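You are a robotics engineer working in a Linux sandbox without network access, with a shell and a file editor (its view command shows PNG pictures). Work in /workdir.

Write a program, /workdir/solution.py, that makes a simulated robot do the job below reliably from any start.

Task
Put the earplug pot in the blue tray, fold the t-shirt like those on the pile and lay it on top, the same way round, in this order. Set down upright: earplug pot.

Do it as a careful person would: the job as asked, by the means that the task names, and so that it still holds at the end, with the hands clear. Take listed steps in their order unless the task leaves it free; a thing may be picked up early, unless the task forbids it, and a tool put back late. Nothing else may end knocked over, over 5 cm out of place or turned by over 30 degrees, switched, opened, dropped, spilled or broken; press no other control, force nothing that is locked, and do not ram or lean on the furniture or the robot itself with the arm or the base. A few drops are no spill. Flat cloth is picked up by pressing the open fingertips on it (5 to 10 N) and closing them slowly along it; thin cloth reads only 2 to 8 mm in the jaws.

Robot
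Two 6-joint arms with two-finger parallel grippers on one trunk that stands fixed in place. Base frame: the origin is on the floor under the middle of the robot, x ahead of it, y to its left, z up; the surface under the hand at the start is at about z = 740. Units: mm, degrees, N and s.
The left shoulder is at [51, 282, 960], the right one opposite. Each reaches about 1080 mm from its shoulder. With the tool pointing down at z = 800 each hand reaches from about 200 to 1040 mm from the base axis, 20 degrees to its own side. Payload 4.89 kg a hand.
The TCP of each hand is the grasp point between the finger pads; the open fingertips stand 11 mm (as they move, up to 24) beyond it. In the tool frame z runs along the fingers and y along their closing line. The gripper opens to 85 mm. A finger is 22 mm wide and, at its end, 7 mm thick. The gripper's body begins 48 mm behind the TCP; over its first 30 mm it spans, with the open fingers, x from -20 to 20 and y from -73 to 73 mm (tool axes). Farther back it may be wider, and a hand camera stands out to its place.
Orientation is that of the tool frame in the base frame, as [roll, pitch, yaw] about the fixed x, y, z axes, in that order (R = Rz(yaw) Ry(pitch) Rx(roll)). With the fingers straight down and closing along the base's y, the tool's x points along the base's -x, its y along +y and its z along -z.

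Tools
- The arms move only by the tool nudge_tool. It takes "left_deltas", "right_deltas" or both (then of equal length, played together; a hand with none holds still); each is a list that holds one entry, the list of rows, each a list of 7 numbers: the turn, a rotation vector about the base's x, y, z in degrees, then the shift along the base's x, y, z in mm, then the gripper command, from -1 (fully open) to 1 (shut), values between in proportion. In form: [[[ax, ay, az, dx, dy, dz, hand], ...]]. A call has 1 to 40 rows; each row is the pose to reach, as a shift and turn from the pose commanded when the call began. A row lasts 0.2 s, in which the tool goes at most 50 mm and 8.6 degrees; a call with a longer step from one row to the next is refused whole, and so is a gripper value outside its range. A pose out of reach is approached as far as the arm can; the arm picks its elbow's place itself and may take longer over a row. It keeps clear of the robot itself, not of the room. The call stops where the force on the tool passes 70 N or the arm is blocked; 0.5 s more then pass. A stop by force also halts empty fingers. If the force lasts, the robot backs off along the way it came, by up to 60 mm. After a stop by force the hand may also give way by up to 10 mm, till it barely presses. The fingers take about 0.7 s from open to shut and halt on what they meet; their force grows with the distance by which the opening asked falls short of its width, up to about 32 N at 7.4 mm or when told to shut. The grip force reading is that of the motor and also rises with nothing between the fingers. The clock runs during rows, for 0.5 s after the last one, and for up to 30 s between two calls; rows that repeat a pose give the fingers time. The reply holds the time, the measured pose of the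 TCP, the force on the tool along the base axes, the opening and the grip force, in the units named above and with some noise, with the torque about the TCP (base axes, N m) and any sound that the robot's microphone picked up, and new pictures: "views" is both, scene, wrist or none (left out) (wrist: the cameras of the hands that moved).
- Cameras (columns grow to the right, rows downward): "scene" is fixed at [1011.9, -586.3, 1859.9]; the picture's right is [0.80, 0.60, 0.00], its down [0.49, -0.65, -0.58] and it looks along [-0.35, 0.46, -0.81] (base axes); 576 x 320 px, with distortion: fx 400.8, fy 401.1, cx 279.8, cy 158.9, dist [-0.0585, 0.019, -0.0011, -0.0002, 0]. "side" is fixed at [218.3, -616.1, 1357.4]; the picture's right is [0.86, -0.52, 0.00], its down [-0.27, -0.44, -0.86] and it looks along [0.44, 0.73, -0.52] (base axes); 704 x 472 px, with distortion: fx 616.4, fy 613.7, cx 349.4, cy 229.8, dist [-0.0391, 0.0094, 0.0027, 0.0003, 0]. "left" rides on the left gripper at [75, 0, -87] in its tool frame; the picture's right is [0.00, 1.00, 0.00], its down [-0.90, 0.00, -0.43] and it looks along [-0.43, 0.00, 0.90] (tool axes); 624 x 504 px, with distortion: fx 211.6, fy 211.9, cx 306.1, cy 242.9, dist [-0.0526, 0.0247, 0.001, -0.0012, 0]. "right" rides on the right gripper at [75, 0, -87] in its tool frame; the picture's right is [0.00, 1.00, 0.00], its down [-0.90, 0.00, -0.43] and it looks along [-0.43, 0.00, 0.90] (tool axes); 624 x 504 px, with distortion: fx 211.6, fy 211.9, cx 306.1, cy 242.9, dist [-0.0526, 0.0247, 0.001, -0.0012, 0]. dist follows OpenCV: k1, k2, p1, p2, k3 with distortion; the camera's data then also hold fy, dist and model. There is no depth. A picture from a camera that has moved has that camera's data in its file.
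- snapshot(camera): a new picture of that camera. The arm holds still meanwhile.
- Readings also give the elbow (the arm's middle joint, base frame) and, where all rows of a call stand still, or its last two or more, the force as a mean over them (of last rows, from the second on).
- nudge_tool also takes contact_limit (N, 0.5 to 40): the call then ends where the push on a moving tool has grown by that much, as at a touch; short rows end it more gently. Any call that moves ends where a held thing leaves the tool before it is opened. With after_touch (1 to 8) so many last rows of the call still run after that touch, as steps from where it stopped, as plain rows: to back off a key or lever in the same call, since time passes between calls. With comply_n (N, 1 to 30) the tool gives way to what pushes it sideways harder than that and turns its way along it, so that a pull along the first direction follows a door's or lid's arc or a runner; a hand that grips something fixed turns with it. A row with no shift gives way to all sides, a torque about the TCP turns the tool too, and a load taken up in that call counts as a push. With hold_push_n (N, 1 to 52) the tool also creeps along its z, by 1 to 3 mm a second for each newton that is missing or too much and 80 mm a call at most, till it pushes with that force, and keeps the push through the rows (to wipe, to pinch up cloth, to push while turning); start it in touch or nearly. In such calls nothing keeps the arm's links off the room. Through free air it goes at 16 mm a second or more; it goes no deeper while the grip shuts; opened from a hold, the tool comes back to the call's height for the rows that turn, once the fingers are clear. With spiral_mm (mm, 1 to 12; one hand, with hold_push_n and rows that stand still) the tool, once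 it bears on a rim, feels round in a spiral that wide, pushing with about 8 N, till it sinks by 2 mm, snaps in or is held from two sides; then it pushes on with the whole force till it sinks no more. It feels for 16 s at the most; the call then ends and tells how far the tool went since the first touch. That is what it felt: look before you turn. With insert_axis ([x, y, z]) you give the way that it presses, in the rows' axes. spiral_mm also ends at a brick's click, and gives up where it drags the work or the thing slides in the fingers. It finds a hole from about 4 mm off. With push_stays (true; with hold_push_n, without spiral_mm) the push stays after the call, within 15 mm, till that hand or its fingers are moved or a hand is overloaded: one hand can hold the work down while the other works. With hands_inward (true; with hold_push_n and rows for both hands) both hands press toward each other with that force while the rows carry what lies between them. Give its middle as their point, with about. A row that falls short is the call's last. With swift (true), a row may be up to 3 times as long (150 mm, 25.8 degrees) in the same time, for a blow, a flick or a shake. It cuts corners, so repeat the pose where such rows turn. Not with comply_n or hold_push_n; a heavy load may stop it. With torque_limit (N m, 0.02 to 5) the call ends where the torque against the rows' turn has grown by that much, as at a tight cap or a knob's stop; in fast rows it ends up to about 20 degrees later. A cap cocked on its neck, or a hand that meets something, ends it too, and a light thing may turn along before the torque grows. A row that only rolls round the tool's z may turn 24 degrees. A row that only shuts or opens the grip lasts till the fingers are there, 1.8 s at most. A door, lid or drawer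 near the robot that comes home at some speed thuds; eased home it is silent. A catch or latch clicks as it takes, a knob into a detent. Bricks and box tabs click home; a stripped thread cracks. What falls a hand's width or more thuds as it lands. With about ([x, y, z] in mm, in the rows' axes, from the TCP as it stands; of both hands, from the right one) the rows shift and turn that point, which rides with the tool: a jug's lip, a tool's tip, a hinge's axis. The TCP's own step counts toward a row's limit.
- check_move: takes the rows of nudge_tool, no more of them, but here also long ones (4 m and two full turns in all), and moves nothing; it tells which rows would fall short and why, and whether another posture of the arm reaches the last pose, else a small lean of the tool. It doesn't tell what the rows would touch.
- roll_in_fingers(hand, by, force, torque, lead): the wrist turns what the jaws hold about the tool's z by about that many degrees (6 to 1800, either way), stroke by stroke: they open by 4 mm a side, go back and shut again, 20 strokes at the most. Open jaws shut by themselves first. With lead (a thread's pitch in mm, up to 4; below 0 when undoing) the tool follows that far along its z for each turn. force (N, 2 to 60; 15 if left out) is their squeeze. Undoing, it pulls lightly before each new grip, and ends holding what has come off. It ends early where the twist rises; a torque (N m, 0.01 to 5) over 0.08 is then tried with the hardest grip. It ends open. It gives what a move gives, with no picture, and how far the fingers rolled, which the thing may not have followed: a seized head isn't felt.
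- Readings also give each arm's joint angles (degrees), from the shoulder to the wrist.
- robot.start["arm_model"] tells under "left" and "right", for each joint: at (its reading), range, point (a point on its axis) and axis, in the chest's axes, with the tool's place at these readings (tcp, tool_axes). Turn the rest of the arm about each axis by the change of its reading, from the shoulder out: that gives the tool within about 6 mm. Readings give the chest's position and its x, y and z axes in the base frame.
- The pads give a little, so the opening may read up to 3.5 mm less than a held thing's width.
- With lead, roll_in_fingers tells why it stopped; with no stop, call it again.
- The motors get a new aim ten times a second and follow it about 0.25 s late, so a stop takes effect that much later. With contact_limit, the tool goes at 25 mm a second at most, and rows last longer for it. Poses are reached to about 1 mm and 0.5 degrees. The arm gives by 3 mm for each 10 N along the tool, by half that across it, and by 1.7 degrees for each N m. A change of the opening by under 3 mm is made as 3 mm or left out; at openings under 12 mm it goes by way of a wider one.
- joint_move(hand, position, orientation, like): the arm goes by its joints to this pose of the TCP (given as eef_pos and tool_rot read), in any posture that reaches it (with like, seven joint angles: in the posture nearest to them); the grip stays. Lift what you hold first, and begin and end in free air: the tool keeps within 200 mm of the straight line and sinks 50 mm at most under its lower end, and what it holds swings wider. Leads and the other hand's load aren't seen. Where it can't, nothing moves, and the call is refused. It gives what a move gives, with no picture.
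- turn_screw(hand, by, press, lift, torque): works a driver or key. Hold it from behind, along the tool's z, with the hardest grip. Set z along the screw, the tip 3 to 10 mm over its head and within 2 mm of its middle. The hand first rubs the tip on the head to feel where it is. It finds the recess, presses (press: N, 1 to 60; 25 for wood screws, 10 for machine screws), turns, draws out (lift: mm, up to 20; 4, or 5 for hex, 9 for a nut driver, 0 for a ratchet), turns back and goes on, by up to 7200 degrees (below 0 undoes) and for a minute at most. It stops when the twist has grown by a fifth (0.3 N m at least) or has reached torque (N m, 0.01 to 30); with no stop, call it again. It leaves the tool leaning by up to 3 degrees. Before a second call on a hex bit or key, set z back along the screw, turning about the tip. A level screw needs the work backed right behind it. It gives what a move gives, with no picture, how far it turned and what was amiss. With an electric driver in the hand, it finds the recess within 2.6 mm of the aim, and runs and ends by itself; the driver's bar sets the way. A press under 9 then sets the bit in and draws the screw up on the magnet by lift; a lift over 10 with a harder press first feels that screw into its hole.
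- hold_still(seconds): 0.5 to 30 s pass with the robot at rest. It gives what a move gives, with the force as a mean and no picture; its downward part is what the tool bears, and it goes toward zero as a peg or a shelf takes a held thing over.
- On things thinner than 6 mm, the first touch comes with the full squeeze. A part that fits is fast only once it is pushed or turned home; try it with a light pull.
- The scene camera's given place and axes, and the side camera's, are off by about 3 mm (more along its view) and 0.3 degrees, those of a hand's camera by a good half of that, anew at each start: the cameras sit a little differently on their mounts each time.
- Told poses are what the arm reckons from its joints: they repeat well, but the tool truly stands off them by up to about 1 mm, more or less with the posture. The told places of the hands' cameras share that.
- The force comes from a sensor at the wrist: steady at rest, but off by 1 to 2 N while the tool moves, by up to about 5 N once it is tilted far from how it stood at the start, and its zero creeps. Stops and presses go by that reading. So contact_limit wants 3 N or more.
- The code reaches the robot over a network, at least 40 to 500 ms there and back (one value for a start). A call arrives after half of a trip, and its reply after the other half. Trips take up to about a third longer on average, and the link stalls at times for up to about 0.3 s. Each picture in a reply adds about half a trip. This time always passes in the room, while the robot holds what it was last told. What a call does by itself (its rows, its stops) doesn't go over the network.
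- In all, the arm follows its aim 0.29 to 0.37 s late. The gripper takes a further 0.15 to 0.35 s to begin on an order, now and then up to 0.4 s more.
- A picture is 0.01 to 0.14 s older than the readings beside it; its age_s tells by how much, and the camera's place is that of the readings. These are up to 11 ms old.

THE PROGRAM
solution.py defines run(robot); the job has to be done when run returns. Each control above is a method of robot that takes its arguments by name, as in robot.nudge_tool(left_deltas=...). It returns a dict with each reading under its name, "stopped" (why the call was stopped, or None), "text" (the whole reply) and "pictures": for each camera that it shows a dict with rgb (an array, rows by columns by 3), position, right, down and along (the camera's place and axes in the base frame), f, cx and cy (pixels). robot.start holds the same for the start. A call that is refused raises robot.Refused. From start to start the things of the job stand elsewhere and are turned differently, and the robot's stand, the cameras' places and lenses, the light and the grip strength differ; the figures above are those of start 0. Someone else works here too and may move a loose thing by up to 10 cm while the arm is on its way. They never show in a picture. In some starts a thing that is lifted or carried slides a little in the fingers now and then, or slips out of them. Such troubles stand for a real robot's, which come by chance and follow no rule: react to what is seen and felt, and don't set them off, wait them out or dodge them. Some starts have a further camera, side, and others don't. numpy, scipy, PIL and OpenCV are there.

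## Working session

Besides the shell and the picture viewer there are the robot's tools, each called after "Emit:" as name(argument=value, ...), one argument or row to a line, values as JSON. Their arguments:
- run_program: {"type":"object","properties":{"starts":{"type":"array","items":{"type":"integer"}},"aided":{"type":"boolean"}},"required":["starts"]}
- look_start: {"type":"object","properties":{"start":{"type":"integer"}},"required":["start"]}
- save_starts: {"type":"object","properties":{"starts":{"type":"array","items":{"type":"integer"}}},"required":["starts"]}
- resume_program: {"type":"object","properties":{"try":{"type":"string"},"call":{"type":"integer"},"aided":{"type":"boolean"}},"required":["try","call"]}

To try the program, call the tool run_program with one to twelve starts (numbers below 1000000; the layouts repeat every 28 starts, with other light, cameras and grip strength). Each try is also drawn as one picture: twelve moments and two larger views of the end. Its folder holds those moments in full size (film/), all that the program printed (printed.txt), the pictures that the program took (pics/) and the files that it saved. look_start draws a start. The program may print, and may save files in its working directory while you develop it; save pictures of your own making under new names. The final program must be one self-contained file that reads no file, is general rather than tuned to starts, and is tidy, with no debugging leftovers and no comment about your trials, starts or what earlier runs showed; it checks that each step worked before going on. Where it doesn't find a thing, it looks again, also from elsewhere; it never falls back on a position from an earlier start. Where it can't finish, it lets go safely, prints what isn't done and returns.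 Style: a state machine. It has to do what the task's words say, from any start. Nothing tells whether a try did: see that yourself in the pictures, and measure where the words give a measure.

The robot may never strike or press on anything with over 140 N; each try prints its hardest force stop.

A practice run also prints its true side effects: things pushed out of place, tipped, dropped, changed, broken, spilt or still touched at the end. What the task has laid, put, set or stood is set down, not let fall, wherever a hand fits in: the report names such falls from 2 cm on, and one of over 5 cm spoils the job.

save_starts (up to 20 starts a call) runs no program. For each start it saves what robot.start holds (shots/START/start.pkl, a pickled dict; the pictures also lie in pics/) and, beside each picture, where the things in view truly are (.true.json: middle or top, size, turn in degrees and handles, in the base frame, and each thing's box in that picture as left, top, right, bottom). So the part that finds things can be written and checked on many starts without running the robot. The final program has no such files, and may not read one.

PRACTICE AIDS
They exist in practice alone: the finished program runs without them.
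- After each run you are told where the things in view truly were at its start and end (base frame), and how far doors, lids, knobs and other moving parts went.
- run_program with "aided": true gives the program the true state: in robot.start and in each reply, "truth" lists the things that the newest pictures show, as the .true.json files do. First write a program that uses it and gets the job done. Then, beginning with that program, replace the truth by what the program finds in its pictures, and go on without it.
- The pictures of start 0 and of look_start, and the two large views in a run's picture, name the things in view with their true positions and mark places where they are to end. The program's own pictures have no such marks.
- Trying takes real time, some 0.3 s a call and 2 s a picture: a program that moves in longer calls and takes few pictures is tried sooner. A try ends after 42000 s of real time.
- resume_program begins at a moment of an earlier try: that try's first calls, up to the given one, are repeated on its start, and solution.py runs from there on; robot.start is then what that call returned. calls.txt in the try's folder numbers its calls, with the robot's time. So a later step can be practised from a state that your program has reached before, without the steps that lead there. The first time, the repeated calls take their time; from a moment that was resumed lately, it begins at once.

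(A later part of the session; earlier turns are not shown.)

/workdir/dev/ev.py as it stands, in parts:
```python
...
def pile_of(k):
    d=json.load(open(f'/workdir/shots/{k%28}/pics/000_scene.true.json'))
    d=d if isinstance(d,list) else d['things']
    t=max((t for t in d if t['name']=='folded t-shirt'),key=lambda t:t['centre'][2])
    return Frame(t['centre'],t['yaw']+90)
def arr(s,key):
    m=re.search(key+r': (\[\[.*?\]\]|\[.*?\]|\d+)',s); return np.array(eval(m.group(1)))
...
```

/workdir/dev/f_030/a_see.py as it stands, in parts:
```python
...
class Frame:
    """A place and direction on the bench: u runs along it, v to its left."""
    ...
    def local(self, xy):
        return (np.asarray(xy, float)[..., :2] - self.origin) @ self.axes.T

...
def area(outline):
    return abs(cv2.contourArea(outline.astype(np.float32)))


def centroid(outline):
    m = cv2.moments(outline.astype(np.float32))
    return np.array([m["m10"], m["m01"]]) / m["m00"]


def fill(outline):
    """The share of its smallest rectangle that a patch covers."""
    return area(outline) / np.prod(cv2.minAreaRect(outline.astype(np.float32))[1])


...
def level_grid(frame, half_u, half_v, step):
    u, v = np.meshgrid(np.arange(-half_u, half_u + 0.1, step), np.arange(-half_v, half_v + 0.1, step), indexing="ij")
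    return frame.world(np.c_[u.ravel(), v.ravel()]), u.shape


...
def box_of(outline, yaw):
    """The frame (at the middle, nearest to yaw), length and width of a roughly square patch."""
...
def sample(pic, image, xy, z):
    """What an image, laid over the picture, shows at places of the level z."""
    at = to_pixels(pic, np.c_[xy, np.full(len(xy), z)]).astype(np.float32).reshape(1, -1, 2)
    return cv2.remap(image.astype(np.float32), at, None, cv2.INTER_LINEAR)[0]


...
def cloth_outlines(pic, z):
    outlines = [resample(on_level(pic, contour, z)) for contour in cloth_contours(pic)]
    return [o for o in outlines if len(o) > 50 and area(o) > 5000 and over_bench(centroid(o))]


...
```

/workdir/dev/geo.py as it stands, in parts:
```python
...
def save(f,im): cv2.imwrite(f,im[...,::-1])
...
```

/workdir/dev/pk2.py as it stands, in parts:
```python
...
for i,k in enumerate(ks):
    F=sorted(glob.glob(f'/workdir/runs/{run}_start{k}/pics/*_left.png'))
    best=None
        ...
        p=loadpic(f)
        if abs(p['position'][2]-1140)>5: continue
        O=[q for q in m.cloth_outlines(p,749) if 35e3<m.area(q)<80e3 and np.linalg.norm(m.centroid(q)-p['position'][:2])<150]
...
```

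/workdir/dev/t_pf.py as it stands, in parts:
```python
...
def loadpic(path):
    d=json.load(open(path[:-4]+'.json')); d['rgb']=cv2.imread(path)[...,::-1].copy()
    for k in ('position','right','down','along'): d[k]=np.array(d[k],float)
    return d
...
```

View /workdir/dev/o.png

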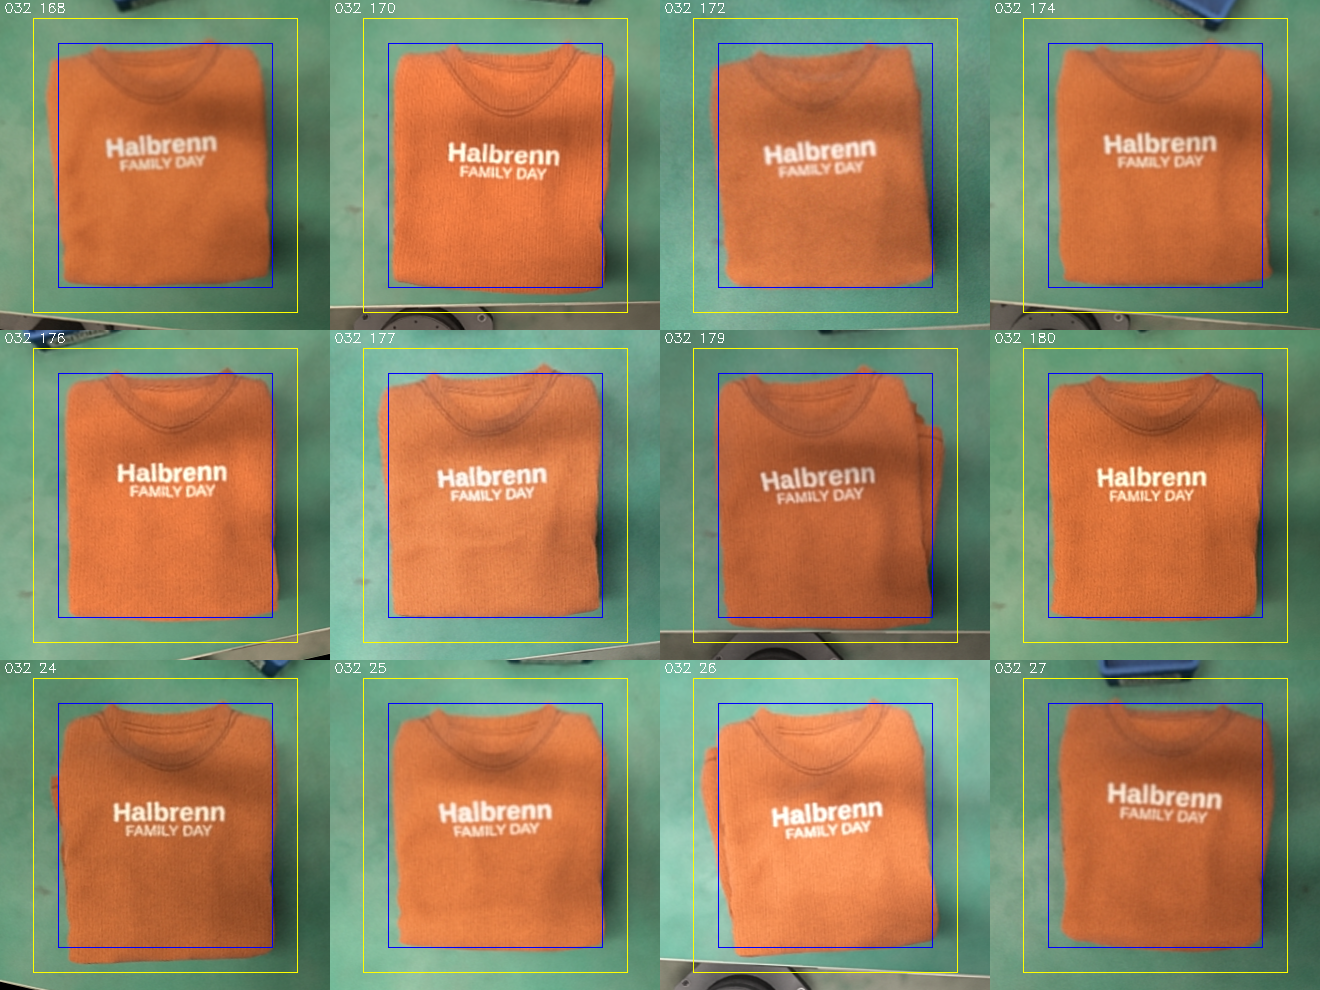

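View /workdir/dev/o2.png

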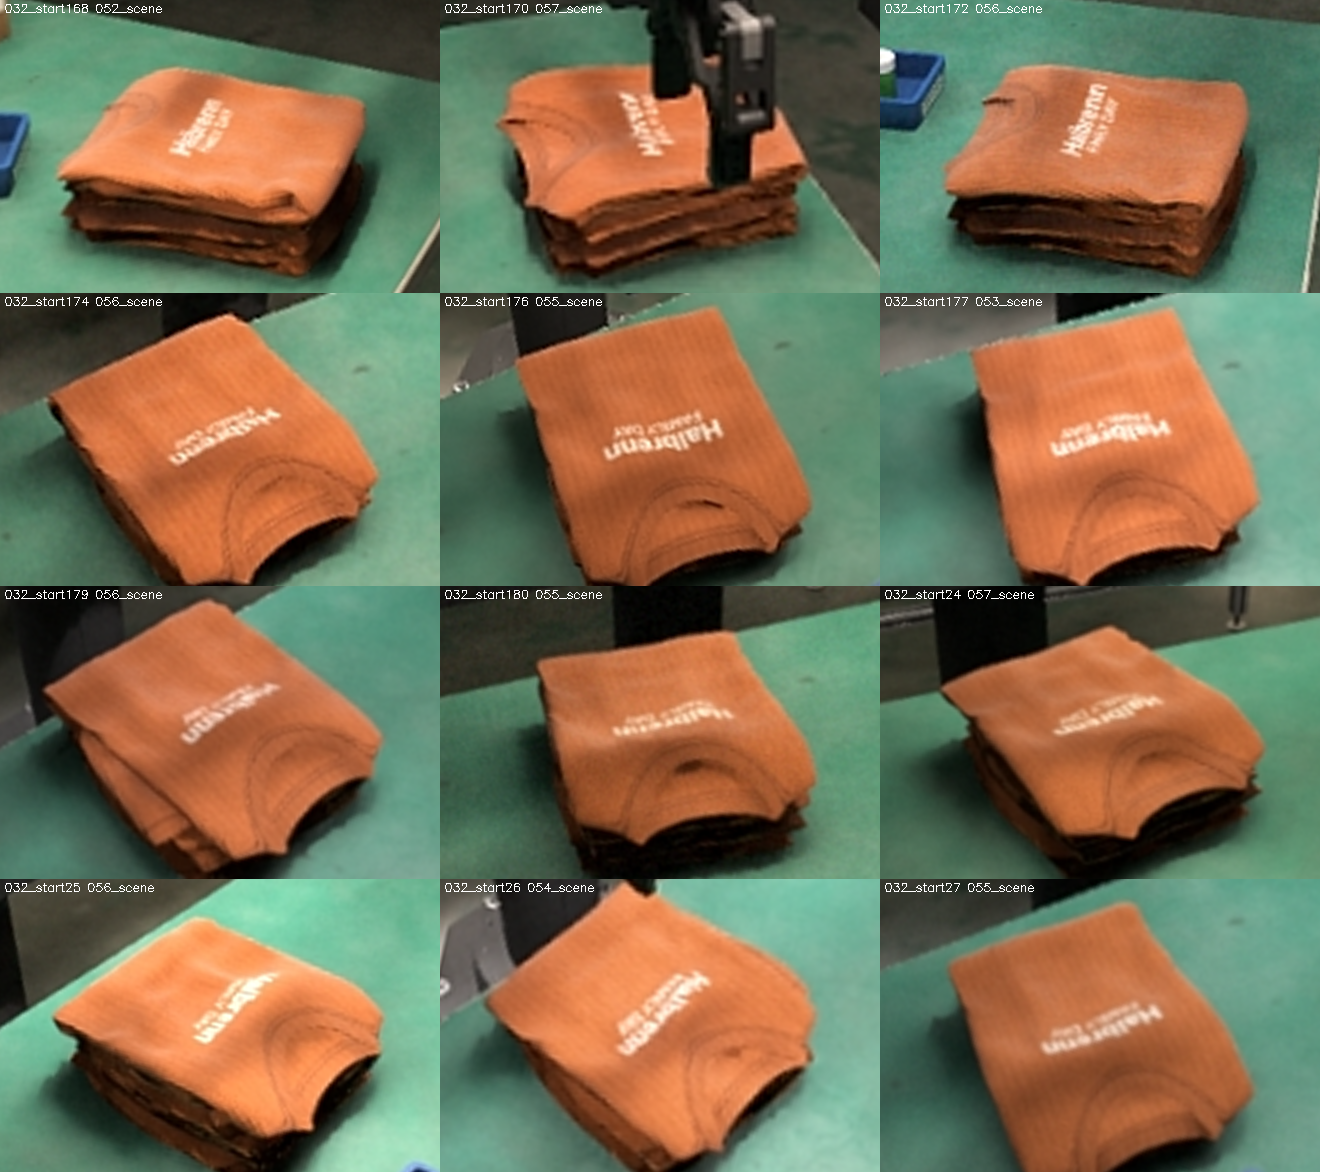

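```bash
cd /workdir/dev; python pk2.py 032 168 170 172 174 176 177 179 180 24 25 26 27; ls /workdir/runs/032_start179/film; cat f/extra_lay.py; cat f/inst.py | head -80
```

```text
168 035_left.png 241 210 yaw off 0.8 collar 8.9 [641. 154.]
170 040_left.png 242 205 yaw off 3.2 collar 0.2 [657. 175.]
172 039_left.png 243 205 yaw off 1.9 collar -0.4 [645. 198.]
174 039_left.png 238 207 yaw off -2.4 collar -10.6 [654. 148.]
176 038_left.png 245 204 yaw off -7.4 collar 1.0 [671. 186.]
177 036_left.png 244 204 yaw off -8.3 collar 0.6 [669. 163.]
179 039_left.png 249 204 yaw off 1.1 collar -7.3 [666. 140.]
180 038_left.png 241 201 yaw off 1.0 collar -4.2 [694. 129.]
24 040_left.png 251 212 yaw off 2.9 collar 9.5 [576. 236.]
25 039_left.png 238 202 yaw off -3.5 collar 0.9 [606. 225.]
26 037_left.png 240 204 yaw off -1.7 collar 1.2 [664. 135.]
27 038_left.png 255 206 yaw off -0.5 collar -4.6 [638. 215.]
00_0s.png
01_7s.png
02_27s.png
03_34s.png
04_52s.png
05_64s.png
06_81s.png
07_94s.png
08_109s.png
09_120s.png
10_146s.png
11_156s.png

# ---- lay experiments ----
RESUME = None
def extents(job):
    pile = job.pile
    for u, v in ((120, 110), (-120, -110)):
        way = Way(pile.world((u + 75, v)), job.pile_top + 260 - 87 - TIP, attitude(pile.yaw), OPEN)
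        job.arms.travel({"right": way}, views="wrist"); pic = job.arms.picture("right")
        uv = pile.local(max(cloth_outlines(pic, 808), key=area))
        log("corner", uv.max(0) if u > 0 else uv.min(0))
_check = Job.check_pile
def check_pile(self):
    r = _check(self)
    with suppress(Exception): extents(self)
    return None if RESUME else r
Job.check_pile = check_pile
_run2 = run
def run(robot):
    if not RESUME: return _run2(robot)
    log("variant", {k: globals()[k] for k in "TUCK LAY_STRETCH".split()})
    job = Job(robot); T = RESUME
    job.pile, job.pile_top, job.tray, job.pack = Frame(*T["pile"]), 800.0, Frame(*T["tray"]), Frame(*T["pack"])
    job.pile_size, job.bench_from, job.eye = [236, 208], 300, np.array([570., 378])
    job.see_pack(); state = job.lift_pack
    for _ in range(8):
        if state: state = state()


# ---- development instrumentation (not part of the final file) ----
import time as _time, sys as _sys, traceback as _tb, functools as _ft
_T0 = _time.time(); _LOG = open("log.txt", "w"); _SEEN = {}; VAR = {}
def _fmt(a):
    if isinstance(a, (float, np.floating)): return f"{a:.2f}" if abs(a) < 2 else f"{a:.1f}"
    if isinstance(a, np.ndarray): return str(np.round(a, 2 if a.size and np.abs(a).max() < 2 else 1).tolist())
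    if isinstance(a, (list, tuple)): return "(" + ", ".join(map(_fmt, a)) + ")"
    if isinstance(a, dict): return "{" + ", ".join(f"{k}: {_fmt(v)}" for k, v in a.items()) + "}"
    if isinstance(a, Frame): return _fmt(a.origin) + " " + _fmt(a.yaw)
    return str(a)
def log(*a): print(*map(_fmt, a), file=_LOG, flush=True)
def truth(arms, name="small t-shirt"):
    return [{k[:3]: str(np.round(v).astype(int).tolist()).replace(" ", "") for k, v in t.items() if k in ("centre", "top_z", "own_corners", "corners", "neck")} for t in arms.reply.get("truth", []) if t["name"] == name]
def _tag():
    f, names = _sys._getframe(2), []
    while f:
        if f.f_code.co_name not in ("new", "run", "move", "travel", "<module>") and "self" in f.f_locals and isinstance(f.f_locals["self"], Job): names.append(f.f_code.co_name)
        f = f.f_back
    return "/".join(names[:2][::-1])
_move = Arms.move
def move(self, paths, **k):
    tag = _tag()
    if tag in ("lift_pack/carry", "lay_pack/carry"): k["views"] = "both" if tag[1] == "a" and "speed" not in k else "scene"
    ok = _move(self, paths, **k); r = self.reply; goal = {h: p[-1] for h, p in paths.items()}
    log(f"  t={r['time']:.1f} ({_time.time()-_T0:.0f}) {tag}:", " | ".join(
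        f"{h[0]} {np.round(self.now(h).tip).astype(int).tolist()} d{np.round(self.now(h).tip - goal[h].tip).astype(int).tolist()} s{stretch(h, goal[h]):.0f} F{r[h + '_wrist_force']} w{self.width(h)} g{self.grip(h)}".replace(", ", ",") for h in goal),
        "" if ok else "FAIL", (r["stopped"] or "")[:90], *[l for l in r["text"].split("\n") if any(k in l for k in ("short", "reach", "sound", "clear", "heard"))])
    if tag in ("lift_pack/carry", "lay_pack/carry"): log("hanging", truth(self))
    for t in r.get("truth", []):
        if t["name"] in ("earplug pot", "blue tray", "folded t-shirt") and (t["name"][0] != "f" or t["centre"][2] > 785):
            v = [round(x) for x in t["centre"]] + [t.get("tilt")]
            if t["name"] not in _SEEN or np.abs(np.subtract(v, _SEEN[t["name"]])).max() > 1:
                log("      true", t["name"], v); _SEEN[t["name"]] = v
    return ok
Arms.move = move
def _hook(cls, name, after=None, state=False):
    old = getattr(cls, name)
    @_ft.wraps(old)
    def new(self, *a, **k):
        if state: log("==", name)
        try: r = old(self, *a, **k)
        except Exception:
            log(_tb.format_exc()); raise
        if after: after(self, r)
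        return r
    setattr(cls, name, new)
def _edges(j):
    u, v = j.shirt.frame.local(j.outline).T
    return {s: [np.median(s * v[(s * v > 60) & (np.abs(u - at) < 25)]) for at in (45, 200, 360)] for s in (-1, 1)}
def _final(j, r):
    pic, pile, top = j.arms.picture("right"), j.pile, j.pile_top
    uv = pile.local(nearest_outline(pic, top + 12, pile.origin)); p = print_frame(pic, pile, top + 18)
    log("final", np.array([-uv.min(0), uv.max(0)]) - np.add(j.pile_size, 8) / 2, pile.local(p.origin), wrap(p.yaw - pile.yaw), j.done[LAY], truth(j.arms))
    log("full", [t for t in j.arms.reply.get("truth", []) if t["name"] == "small t-shirt"])
    with suppress(Exception): j.arms.robot.snapshot(camera="side")
_after = dict(seek_pot=lambda j, r: log("found", j.pot.xy, j.pot.lying, j.tray),
              aim_at_pot=lambda j, r: log("pot", j.pot and (j.pot.xy, j.pot.lying), "lean", j.pot_lean),
              view_shirt=lambda j, r: log("shirt", j.shirt.frame, j.shirt.half_width, j.shirt.length, j.shirt.asymmetry, "bench", j.bench_from, "pull to", j.pull_to),
              check_side=lambda j, r: log("side", j.side if r.__name__ != "fold_side" else -1, j.shirt.frame, _edges(j), truth(j.arms)),
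              check_half=lambda j, r: log("folded", j.done[FOLD]), check_pile=_final)
for _n in "survey seek_pot aim_at_pot grip_pot right_pot carry_pot set_pot leave_pot view_shirt fold_side check_side fold_half check_half turn_round lift_pack lay_pack pat_pack check_pile let_go".split():
    _hook(Job, _n, _after.get(_n), True)
_hook(Job, "measure_pile", lambda j, r: log("pile", j.pile, j.pile_size, j.pile_top, r))
_hook(Job, "see_pack", lambda j, r: log("pack", j.pack, j.pack_size, fill(j.outline), truth(j.arms)))
_hook(Arms, "by_joints", lambda a, r: log("joints"))
_run = run
def run(robot):
    key = np.array([robot.start["left_eef_pos"][0], robot.start["right_eef_pos"][1], robot.start["pictures"]["scene"]["f"]])
    VAR.update(next((v for k, v in _TABLE.items() if np.abs(key - k).max() <= .5), {})); globals().update(VAR); log("variant", VAR)
    _run(robot)
```

View /workdir/dev/o.png

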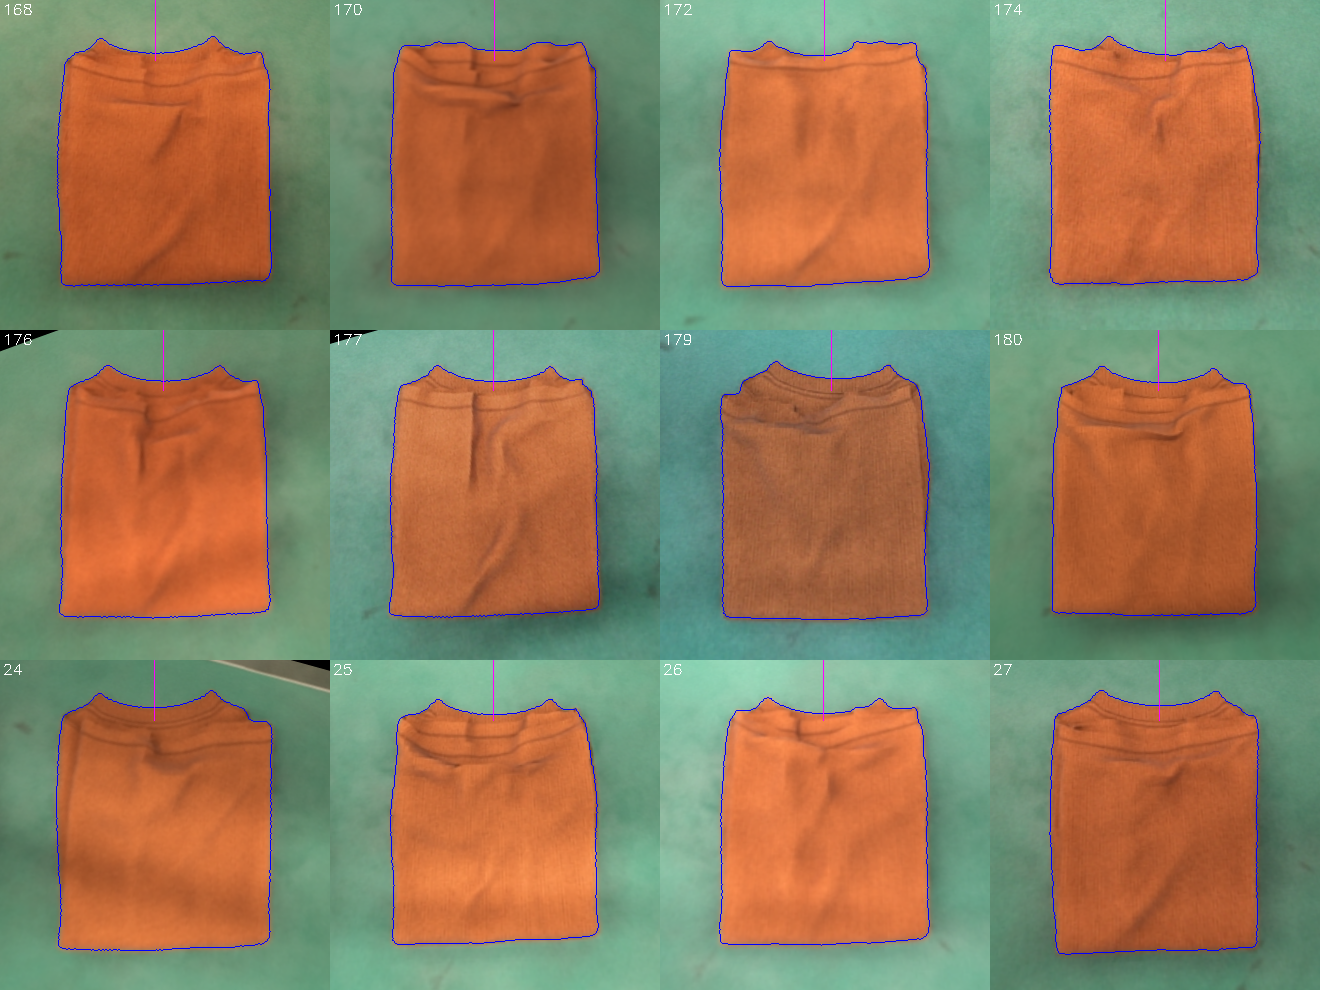

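```bash
cd /workdir/dev; cat rel.py; grep -E "^(side|pack|hanging|final|full|corner|folded)" /workdir/runs/029_start51/log.txt | cut -c1-420; python rel.py 029_start51 029_start42 029_start44 | cut -c1-220
```

```text
# rel.py RUN_start.. : hem corners and cuffs across the shirt, from the neck, at each stage; the final corners in the pile's frame
import sys,re,numpy as np,ev
from vis import Frame
for run in sys.argv[1:]:
    k=int(run.split('start')[1]); P=ev.pile_of(k); L=open(f'/workdir/runs/{run}/log.txt').read().split('\n')
    pack=[l for l in L if l.startswith('pack')][-1]; yaw=float(pack.split(']')[1].split()[0])+180
    hang=[l for l in L if l.startswith('hanging')]; fin=[l for l in L if l.startswith('final') and 'cor' in l]
    out=[]
    for l,y in [(pack,yaw),(hang[-3],yaw),(hang[-2],P.yaw),(fin[-1],P.yaw)]:
        out.append(Frame(ev.arr(l,'nec'),y).local(ev.arr(l,'own'))[:,1].round().astype(int).tolist())
    c=ev.arr(fin[-1],'cor'); uv=P.local(c); o=np.argsort(np.arctan2(uv[:,1],uv[:,0]))
    cs=[np.array(eval(l.split(' ',1)[1])) for l in L if l.startswith('corner [')]
    print(run,L[0][8:90],'\n   ',*out,'\n    cor',uv[o].round().astype(int).tolist(),'neck',P.local(ev.arr(fin[-1],'nec')).round(),'top',ev.arr(fin[-1],'top'),'ext',*cs,'size',(cs[0]-cs[1]).round() if len(cs)==2 else '')
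side -1 [347.5, 239.0] 4.5 {-1: (95.6, 97.3, 94.7), 1: (181.4, 181.9, 272.2)} ({cen: [607,296,744], cor: [[837,194,744],[715,546,742],[337,421,742],[361,149,742]], top: 773, own: [[362,214,754],[337,421,742],[715,546,742],[737,333,753]], nec: [833,280,742]})
side 1 [343.8, 245.8] 4.6 {-1: (97.3, 99.6, 97.0), 1: (95.6, 95.3, 95.1)} ({cen: [607,265,747], cor: [[835,200,744],[820,368,751],[343,338,753],[358,154,742]], top: 774, own: [[360,219,754],[353,271,756],[733,220,774],[734,337,751]], nec: [830,286,742]})
pack [670.8, 264.6] 5.1 (246.1, 200.1) 0.92 ({cen: [665,263,753], cor: [[792,179,749],[766,374,762],[543,345,753],[572,157,749]], top: 779, own: [[772,244,744],[765,321,746],[710,207,759],[699,326,747]], nec: [791,272,742]})
folded True
pack [581.9, 253.6] 179.4 (250.3, 193.7) 0.91 ({cen: [596,255,752], cor: [[708,162,753],[698,350,748],[472,344,743],[468,173,747]], top: 777, own: [[492,281,744],[496,212,747],[554,312,754],[555,197,746]], nec: [467,258,742]})
hanging ({cen: [548,257,891], cor: [[563,348,917],[531,354,782],[483,169,816],[554,160,987]], top: 1007, own: [[538,289,784],[536,209,797],[542,320,842],[556,203,838]], nec: [550,263,751]})
hanging ({cen: [604,-46,957], cor: [[613,46,983],[585,52,847],[548,-143,880],[614,-145,1054]], top: 1073, own: [[594,-11,849],[598,-98,863],[594,16,906],[618,-99,904]], nec: [610,-41,817]})
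hanging ({cen: [465,-55,817], cor: [[597,-139,801],[589,50,804],[374,38,814],[377,-155,832]], top: 846, own: [[562,-1,807],[544,-110,807],[518,7,821],[525,-102,825]], nec: [597,-44,793]})
final [[6.3, 4.5], [8.2, -2.8]] [23.5, 9.5] -2.1 True ({cen: [464,-55,815], cor: [[595,-140,802],[589,49,804],[351,27,817],[350,-148,813]], top: 837, own: [[562,-1,807],[545,-110,807],[518,7,821],[526,-101,826]], nec: [596,-45,794]})
full ({name: small t-shirt, centre: (464.0, -55.0, 815.0), corners: ((595.0, -140.0, 802.0), (589.0, 49.0, 804.0), (351.0, 27.0, 817.0), (350.0, -148.0, 813.0)), top_z: 837.0, own_corners: ((562.0, -1.00, 807.0), (545.0, -110.0, 807.0), (518.0, 7.0, 821.0), (526.0, -101.0, 826.0)), lies_open: 0.29, neck: (596.0, -45.0, 794.0)})
corner [139.1, 111.3]
corner [-128.4, -110.5]
029_start51 {} 
    [23, -46, 55, -60] [26, -54, 57, -60] [31, -57, 58, -58] [45, -63, 55, -54] 
    cor [[-123, -91], [122, -91], [122, 98], [-116, 84]] neck [126.   4.] top 837 ext [139.1 111.3] [-128.4 -110.5] size [268. 222.]
029_start42 {} 
    [30, -23, 81, -35] [35, -30, 69, -44] [32, -32, 68, -46] [33, -41, 53, -49] 
    cor [[-120, -93], [117, -72], [104, 108], [-124, 88]] neck [114.  13.] top 841 ext [132.2 111. ] [-130.7 -105. ] size [263. 216.]
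029_start44 {} 
    [38, -25, 74, -45] [49, -43, 67, -52] [49, -48, 63, -54] [46, -62, 60, -59] 
    cor [[-112, -88], [122, -93], [116, 96], [-113, 89]] neck [124.   2.] top 835 ext [135.5 111.9] [-120.9 -105.8] size [256. 218.]
```

```bash
cd /workdir/dev; cat > d30.py <<'E'
D={141:((482,-114,-91),(578,-43),(555,-178),(533,-87),(540,-157),(608,-120),-1.0,252,207),
143:((521,-281,-85),(619,-225),(626,-339),(559,-246),(565,-320),(643,-275),-5.7,241,209),
145:((520,-308,-88),(619,-250),(623,-353),(544,-256),(548,-364),(638,-299),-3.2,239,205),
147:((578,-292,-92),(679,-240),(665,-359),(625,-254),(639,-336),(704,-293),-5.6,243,199),
150:((585,-369,-104),(684,-351),(648,-449),(646,-354),(630,-421),(709,-396),-8.4,253,202),
153:((588,-362,-92),(687,-311),(684,-427),(621,-327),(635,-422),(713,-378),2.8,240,205),
155:((615,-150,-92),(727,-105),(717,-218),(658,-119),(647,-204),(736,-162),0.2,238,203),
156:((632,-161,-84),(717,-70),(736,-192),(666,-108),(682,-189),(748,-130),3.4,242,208),
158:((620,-241,-85),(715,-190),(713,-284),(647,-194),(652,-274),(732,-223),0.4,240,198),
160:((569,-213,-91),(661,-174),(654,-272),(589,-176),(607,-253),(687,-213),-5.5,247,211),
162:((543,-157,-112),(651,-147),(603,-249),(598,-147),(573,-215),(656,-201),-4.6,243,200),
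163:((470,-53,-88),(557,-9),(564,-119),(504,-28),(519,-80),(582,-38),-2.4,241,205),
168:((497,-256,-84),(587,-185),(603,-294),(530,-201),(541,-280),(615,-232),8.9,241,210),
170:((511,-250,-91),(612,-212),(615,-325),(538,-208),(541,-304),(628,-264),0.2,242,205),
172:((547,-110,-93),(651,-73),(638,-173),(574,-67),(589,-152),(665,-106),-0.4,243,205),
174:((528,-282,-85),(611,-230),(633,-343),(564,-261),(574,-328),(650,-270),-10.6,238,207),
176:((645,-171,-102),(751,-142),(725,-242),(683,-130),(668,-229),(766,-199),1.0,245,204),
177:((501,-198,-97),(609,-137),(592,-268),(549,-176),(542,-244),(622,-208),0.6,244,204),
179:((558,-166,-90),(642,-117),(633,-236),(593,-141),(610,-190),(677,-148),-7.3,249,204),
180:((574,-233,-97),(675,-198),(649,-308),(622,-198),(616,-284),(692,-245),-4.2,241,201),
24:((619,-57,-78),(675,21),(714,-95),(642,-12),(666,-92),(736,-34),9.5,251,212),
25:((568,-73,-88),(655,-27),(665,-135),(607,-43),(614,-105),(684,-63),0.9,238,202),
26:((568,-248,-87),(650,-159),(665,-284),(590,-214),(609,-285),(683,-234),1.2,240,204),
27:((519,-250,-92),(609,-202),(594,-331),(563,-232),(580,-306),(645,-267),-4.6,255,206)}
if __name__=='__main__':
    import numpy as np
    from vis import Frame
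    R=[]
    for k,(P,a,b,c,d,n,co,L,W) in D.items():
        F=Frame(P[:2],P[2]+90); a,b,c,d,n=[F.local(np.array(x,float)) for x in (a,b,c,d,n)]
        R.append([k,a[1]-n[1],b[1]-n[1],(a[1]+b[1])/2-n[1],a[1]-b[1],c[1]-n[1],d[1]-n[1],n[1],a[1],b[1],n[0]-a[0],n[0]-b[0],co,L,W])
    R=np.array(R); np.set_printoptions(linewidth=200,suppress=True,precision=1)
    print('k hemL hemR hemMid gap cuffL cuffR neckV absL absR backL backR collar L W'); print(R.round().astype(int)); print(R.mean(0)); print(R.std(0)); print(np.corrcoef(R.T)[3].round(2)*10)
E
python d30.py
```

```text
k hemL hemR hemMid gap cuffL cuffR neckV absL absR backL backR collar L W
[[141  76 -59   9 135  32 -38  -4  73 -63  31  52  -1 252 207]
 [143  52 -62  -5 114  36 -38  -5  47 -67  20  23  -6 241 209]
 [145  50 -53  -2 103  46 -62   5  55 -49  17  17  -3 239 205]
 [147  52 -67  -8 119  36 -45   3  55 -64  27  37  -6 243 199]
 [150  38 -66 -14 104  26 -43   4  41 -62  35  46  -8 253 202]
 [153  66 -50   8 116  48 -47 -12  54 -62  28  27   3 240 205]
 [155  57 -57   0 113  40 -45  -8  49 -64  11  17   0 238 203]
 [156  63 -60   1 123  30 -52  19  82 -42  25  18   3 242 208]
 [158  34 -59 -12  93  36 -44   8  43 -51  14  24   0 240 198]
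 [160  39 -60 -11  98  35 -41   2  41 -58  27  32  -6 247 211]
 [162  48 -64  -8 113  28 -44   2  50 -63  25  31  -5 243 200]
 [163  30 -80 -25 110  13 -40  11  41 -69  24  21  -2 241 205]
 [168  50 -60  -5 110  40 -40  12  61 -49  23  18   9 241 210]
 [170  52 -61  -5 113  54 -42 -12  40 -73  17  12   0 242 205]
 [172  32 -68 -18 101  34 -50  10  42 -58  16  23   0 243 205]
 [174  43 -71 -14 114  16 -51   1  45 -70  35  23 -11 238 207]
 [176  53 -51   1 103  50 -50  -2  50 -53  27  31   1 245 204]
 [177  69 -63   3 132  23 -45   5  74 -58  22  22   1 244 204]
 [179  31 -88 -29 119   7 -42  18  49 -70  35  44  -7 249 204]
 [180  45 -68 -12 112  38 -48   2  47 -65  23  35  -4 241 201]
 [ 24  66 -55   6 122  41 -42  -2  65 -57  48  34  10 251 212]
 [ 25  37 -71 -17 108  23 -40   6  43 -65  28  22   1 238 202]
 [ 26  77 -49  14 126  25 -47   8  85 -41  29  21   1 240 204]
 [ 27  64 -66  -1 129  32 -41 -13  51 -78  38  49  -5 255 206]]
[138.8  50.9 -62.9  -6.  113.9  32.9 -44.9   2.5  53.4 -60.5  26.   28.3  -1.4 243.6 204.8]
[51.9 13.8  9.  10.4 10.5 11.4  5.3  8.4 12.9  9.3  8.3 10.7  4.8  4.9  3.5]
[-3.4  9.4  8.6 10.   5.   5.2 -1.5 -4.6  7.1  4.2  0.9 -0.5  4.9  0.6  2.5]
```

```bash
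cd /workdir/dev; cat > hm.py <<'E'
# hem corners across the shirt at each stage (dev logs): middle (from the neck) and gap
import sys,glob,numpy as np,ev
from vis import Frame
for run in sys.argv[1:]:
  R=[]
  for d in sorted(glob.glob(f'/workdir/runs/{run}_start*')):
    k=int(d.split('start')[1]); P=ev.pile_of(k); L=open(d+'/log.txt').read().split('\n')
    try:
        packs=[l for l in L if l.startswith('pack')]; side=[l for l in L if l.startswith('side')][-1]
        yw=lambda l: float(l.split(']')[1].split()[0])
        hang=[l for l in L if l.startswith('hanging')]; fin=[l for l in L if l.startswith('final') and 'cor' in l]
        row=[k]
        for l,y in [(side,yw(side)),(packs[0],yw(packs[0])),(packs[-1],yw(packs[-1])+180),(hang[-3],yw(packs[-1])+180),(hang[-2],P.yaw),(fin[-1],P.yaw)]:
            v=Frame(ev.arr(l,'nec'),y).local(ev.arr(l,'own'))[:,1]
            s=-1 if len(row)<5 else 1
            row+=[s*(v[0]+v[1])/2,s*(v[0]-v[1])]
        R.append(row)
    except Exception as e: print(k,e)
  R=np.array(R); np.set_printoptions(linewidth=200,suppress=True,precision=1)
  print(run,'k | side | half | turned | hang | at pile | laid'); print(R.round().astype(int)); print(R.mean(0)); print(R.std(0)); print((np.corrcoef(R.T)[-2]*10).round(1))
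E
python hm.py 029
```

```text
029 k | side | half | turned | hang | at pile | laid
[[122   9  55   8  58   8  51  14  63  14  69   9  80]
 [ 42   0  51   2  60   4  53   3  64   0  64  -4  74]
 [ 43   4  59  33  80  33  77  27  81  25  91  21  96]
 [ 44   5  45   4  74   7  63   3  92   0  97  -8 108]
 [ 45   1  49 -15  49 -13  45 -14  55 -17  57 -23  73]
 [ 46   1  46  -8  75  -5  67   4  65   3  68   4  81]
 [ 47   5  47 -10  54  -6  43  -9  69 -12  73 -18  84]
 [ 48   4  33  24  83  26  77  11  72  10  76   6  82]
 [ 49  11  54   0  63   2  54  -3  68  -6  70  -9  88]
 [ 50   6  55  -4  74  -4  72  -2  84  -1  86  -7  96]
 [ 51   3  52 -12  77 -11  69 -14  80 -13  87  -9 108]
 [ 97   3  53 -24  67 -24  55   4  83  -6  82   8  96]]
[57.   4.4 50.1 -0.2 68.1  1.4 60.5  1.8 73.1 -0.2 76.7 -2.6 88.8]
[24.2  3.1  6.4 15.4 10.6 15.4 11.4 11.4 10.4 11.5 11.5 12.  11.5]
[ 3.9  1.3  1.9  5.9  5.7  5.5  5.7  9.2  2.7  8.8  3.4 10.   1.3]
```

```bash
cd /workdir/dev; cat > pk3.py <<'E'
# strip and first pack pictures with the true hem corners (dev logs)
from nk2 import *
from PIL import Image
run=sys.argv[1]; ks=sys.argv[2:]
o=Image.new('RGB',(300*len(ks),520+330))
def top(p,fr,hu,hv,z):
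    xy,sh=m.level_grid(fr,hu-.5,hv-.5,1); im=np.zeros((*sh,3),np.uint8)
    for r in range(0,sh[0],30):
        q=xy.reshape(*sh,2)[r:r+30]; im[r:r+30]=np.clip(m.sample(p,p['rgb'],q.reshape(-1,2),z).reshape(len(q),sh[1],3),0,255)
    return np.ascontiguousarray(im[::-1,::-1])
for i,k in enumerate(ks):
    d=f'/workdir/runs/{run}_start{k}'; L=open(d+'/log.txt').read().split('\n')
    side=[l for l in L if l.startswith('side')][-1]; pack=[l for l in L if l.startswith('pack')][0]
    strip=first=None
    for f in sorted(glob.glob(d+'/pics/*_left.png')):
        p=loadpic(f); O=[q for q in m.cloth_outlines(p,745) if 35e3<m.area(q)<115e3 and np.linalg.norm(m.centroid(q)-p['position'][:2])<170 and m.fill(q)>.8]
        if not O or p['position'][2]<1100: continue
        if m.area(O[0])>75e3: strip=p,O[0]
        elif strip and not first: first=p,O[0]
    fr=m.box_of(strip[1],0)[0]
    for (p,O),l,y0,hu,F in ((strip,side,0,260,fr),(first,pack,520,165,m.box_of(first[1],0)[0])):
        im=top(p,F,hu,150,747)
        for q,c in [(q,(0,0,255)) for q in ev.arr(l,'own')[:2]]+[(ev.arr(l,'nec'),(255,0,255))]:
            u,v=F.local(q); cv2.circle(im,(int(150-v),int(hu-u)),3,c,-1)
        cv2.putText(im,k,(2,14),0,.5,(255,255,255)); o.paste(Image.fromarray(im),(300*i,y0))
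o.save('o.png')
E
python pk3.py 029 43 48 97 45 51; grep -A9 "== fold_half" /workdir/runs/029_start43/log.txt | cut -c1-260
```

```text
== fold_half
  t=137.9 (1248) fold_half/pinch: l [464,239,747] d[0,0,0] s304 F[0.8,-0.1,-0.1] w35.6 g0.0 | r [475,95,747] d[0,0,0] s533 F[-0.4,0.2,0.5] w36.0 g0.1  
  t=141.3 (1362) fold_half/pinch: l [481,240,743] d[0,0,-4] s317 F[-0.5,0.6,5.8] w3.7 g24.1 | r [491,96,744] d[0,1,-4] s544 F[-1.7,-0.6,4.9] w4.3 g4.5  
  t=143.2 (1426) fold_half/carry: l [372,234,753] d[0,0,-3] s224 F[0.7,-0.1,-1.2] w3.1 g23.6 | r [383,88,753] d[1,-1,-3] s476 F[-0.2,-0.1,-0.1] w4.0 g3.9  
  t=148.0 (1580) fold_half/carry: l [814,261,768] d[0,0,0] s711 F[-0.4,0.4,-0.5] w3.1 g24.0 | r [822,116,768] d[-1,0,0] s787 F[-0.2,0.0,-1.0] w4.0 g3.6  
  t=152.5 (1687) fold_half/release: l [823,261,821] d[0,-1,0] s727 F[-0.3,0.4,-0.6] w0.0 g18.1 | r [825,100,819] d[0,0,0] s787 F[-0.3,-0.7,-1.0] w0.0 g18.6  
== check_half
  t=156.3 (1697) see_cloth/look: l [783,182,1029] d[0,-1,0] s731 F[0.5,0.5,-0.4] w85.2 g0.1 | r [658,-156,1049] d[1,-1,0] s646 F[0.5,0.0,0.4] w85.2 g0.0  
pack [727.5, 189.9] 5.6 (242.1, 207.1) 0.92 ({cen: [721,196,752], cor: [[843,101,755],[830,307,745],[611,287,745],[620,93,758]], top: 772, own: [[844,149,745],[835,229,744],[760,132,750],[735,255,752]], nec: [842,222,742]})
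folded True
```

View /workdir/dev/o.png

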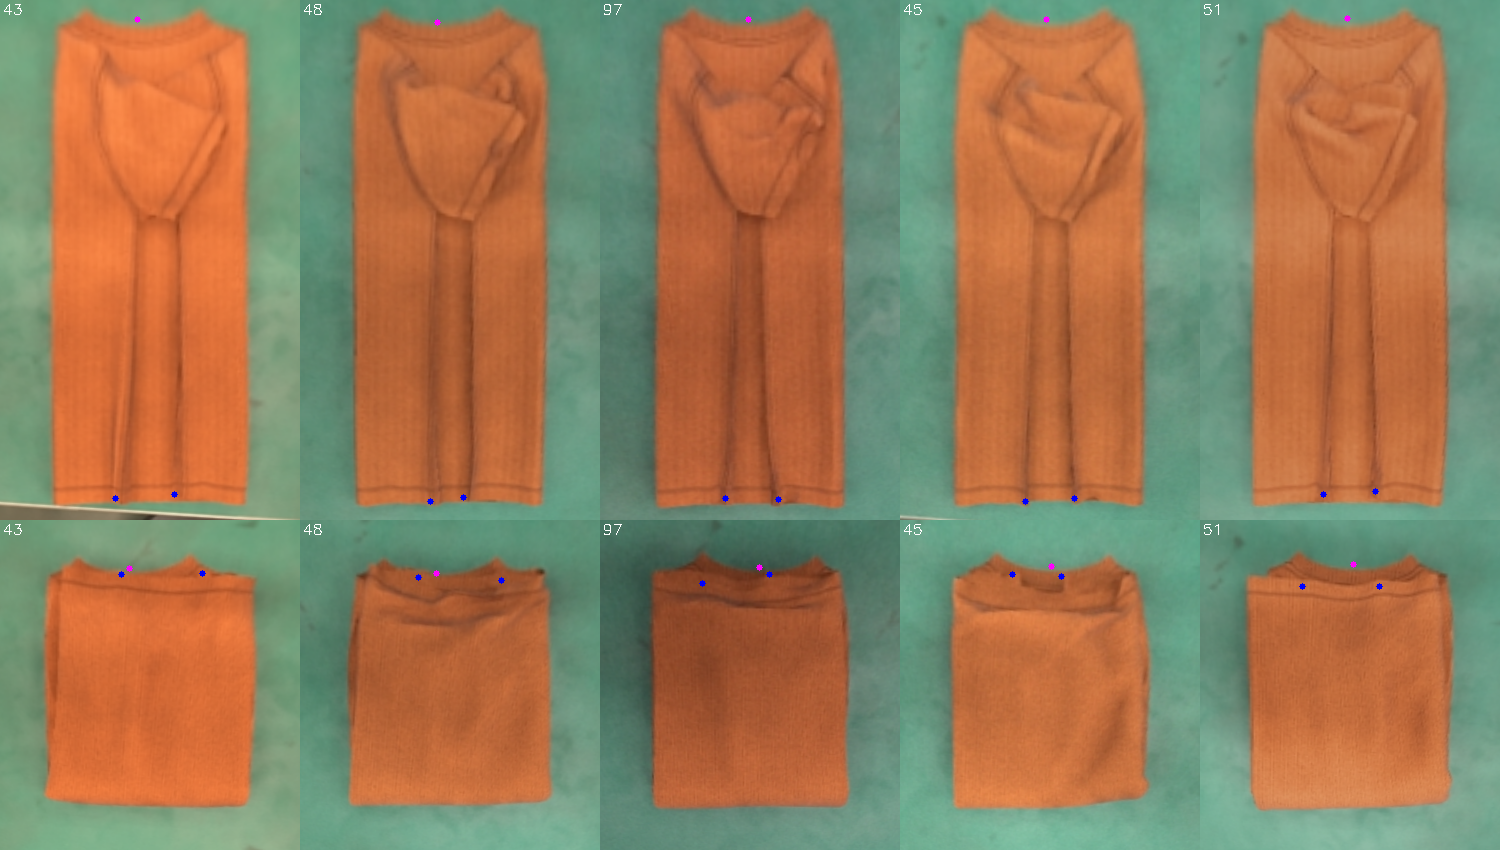

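```bash
cd /workdir/dev; cat > hf.py <<'E'
# the half fold (dev logs): pull, sideways shift of the neck and of the hem, in the strip's frame
import sys,glob,re,numpy as np,ev
from vis import Frame
R=[]
for run in sys.argv[1:]:
  for d in sorted(glob.glob(f'/workdir/runs/{run}_start*')):
    k=int(d.split('start')[1])
    try:
        L=open(d+'/log.txt').read().split('\n')
        pack=[l for l in L if l.startswith('pack')][0]; side=[l for l in L if l.startswith('side')][-1]
        pin=[l for l in L if 'fold_half/pinch' in l][-1]; car=[l for l in L if 'fold_half/carry' in l]
        pos=lambda l: np.array([eval(x) for x in re.findall(r' [lr] (\[[-\d,]+\])',l)],float)
        a=pos(pin); e=pos(car[-1]); am,em=a.mean(0),e.mean(0)
        F=Frame(am[:2],np.degrees(np.arctan2(em[1]-am[1],em[0]-am[0])))
        pull=-F.local(pos(car[0]).mean(0)[:2])[0] if len(car)>1 else 0
        n0,n1=F.local(ev.arr(side,'nec')),F.local(ev.arr(pack,'nec')); h0,h1=F.local(ev.arr(side,'own')[:2]),F.local(ev.arr(pack,'own')[:2])
        w=[float(x) for x in re.findall(r' w([\d.]+)',pin)]; g=[float(x) for x in re.findall(r' g([\d.]+)',pin)]
        R.append([int(run),k,pull,n0[1],n1[1]-n0[1],n1[0]-n0[0]+pull,h0[:,1].mean(),h1[:,1].mean()-h0[:,1].mean(),h1[1,0]-h1[0,0],w[0]*10,w[1]*10,*g])
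    except Exception as e: pass
R=np.array(R); R=R[R[:,2].argsort()]; np.set_printoptions(linewidth=200,suppress=True,precision=1,threshold=9999)
print('run k pull neck0 dNeckV dNeckU hem0 dHemV hemL-R(u) wL wR gL gR'); print(R.round().astype(int))
for nm,s in (('no pull',R[:,2]<3),('pull<60',(R[:,2]>=3)&(R[:,2]<60)),('pull>60',R[:,2]>=60)):
    if s.any(): print(nm,s.sum(),R[s].mean(0)[2:],R[s].std(0)[2:])
E
python hf.py 023 029
```

```text
run k pull neck0 dNeckV dNeckU hem0 dHemV hemL-R(u) wL wR gL gR
[[ 23  56   0   9   7   9   3   7  -6  44  44   7   7]
 [ 23  65   0   3   3  13  -1   1  -1  39  39   8  31]
 [ 23  84   0   6   6   9  -1  23 -22  44  48   4   4]
 [ 23  93   0   7   4  10   0   0 -13  36  44  19   7]
 [ 29  42   0   4   4  15  -2   7  -6  36  32  13  36]
 [ 29  49   0   0   1  14  -4   4  -4  31  36  14  11]
 [ 29  50  13   2   4  16  -5  15 -10  39  55   9   4]
 [ 23  58  19   6   5   5  -3   4  -4  32  45  44  10]
 [ 23  86  23   7  -2  14  -1  20 -28  40  56   9   5]
 [ 23  66  49   5  -7  17   0   4 -13  37  44  11   6]
 [ 23  94  51  -2   2  15  -2  18 -17  53  42   6   5]
 [ 29  51  54   3 -11  14  -1   5  -1  32  44  16  10]
 [ 29  97  54   2 -15   7  -2  12 -11  45  48   4   6]
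 [ 29 122  64   6   6   5  -3   7  -8  36  44  22  22]
 [ 23  90  69   9   6  10   2  -3   2  36  43  36   9]
 [ 23  62  75  -1 -15  13  -1  11  -7  39  39  11   6]
 [ 29  46  79   6  -3   5   1  10 -13  50  58   7   5]
 [ 23  67  85  -1  -2   7   0  -7   1  40  40   8   7]
 [ 23  95  85   2   7  17   0  12  -9  47  36   4  24]
 [ 29  48  99  12  10  15   3  -5  -3  32  41  39  15]
 [ 29  45  99   4  -6  15  -1  12  -1  52  40   5  27]
 [ 29  43 109  13  19   7   4  -5  -4  37  43  24   4]
 [ 29  47 134  -1  -2  16   0   7  -2  40  44  12  12]
 [ 29  44 148   3   6  14  -3   7  -9  40  44  11  10]]
no pull 6 [ 0.   4.7  4.2 11.5 -0.6  6.8 -8.6 38.3 40.5 11.  16. ] [ 0.   2.9  2.1  2.6  2.1  7.6  6.9  4.6  5.4  5.  12.4]
pull<60 7 [ 37.6   3.2  -3.4  12.6  -1.9  11.2 -12.1  39.7  47.7  14.3   6.6] [16.7  2.6  7.2  4.2  1.7  6.4  8.3  6.9  5.2 12.8  2.3]
pull>60 11 [95.   4.5  2.2 11.3  0.3  4.1 -4.8 40.8 42.9 16.4 12.9] [25.4  4.8  8.8  4.4  2.1  7.3  4.5  6.   5.4 11.6  7.7]
```

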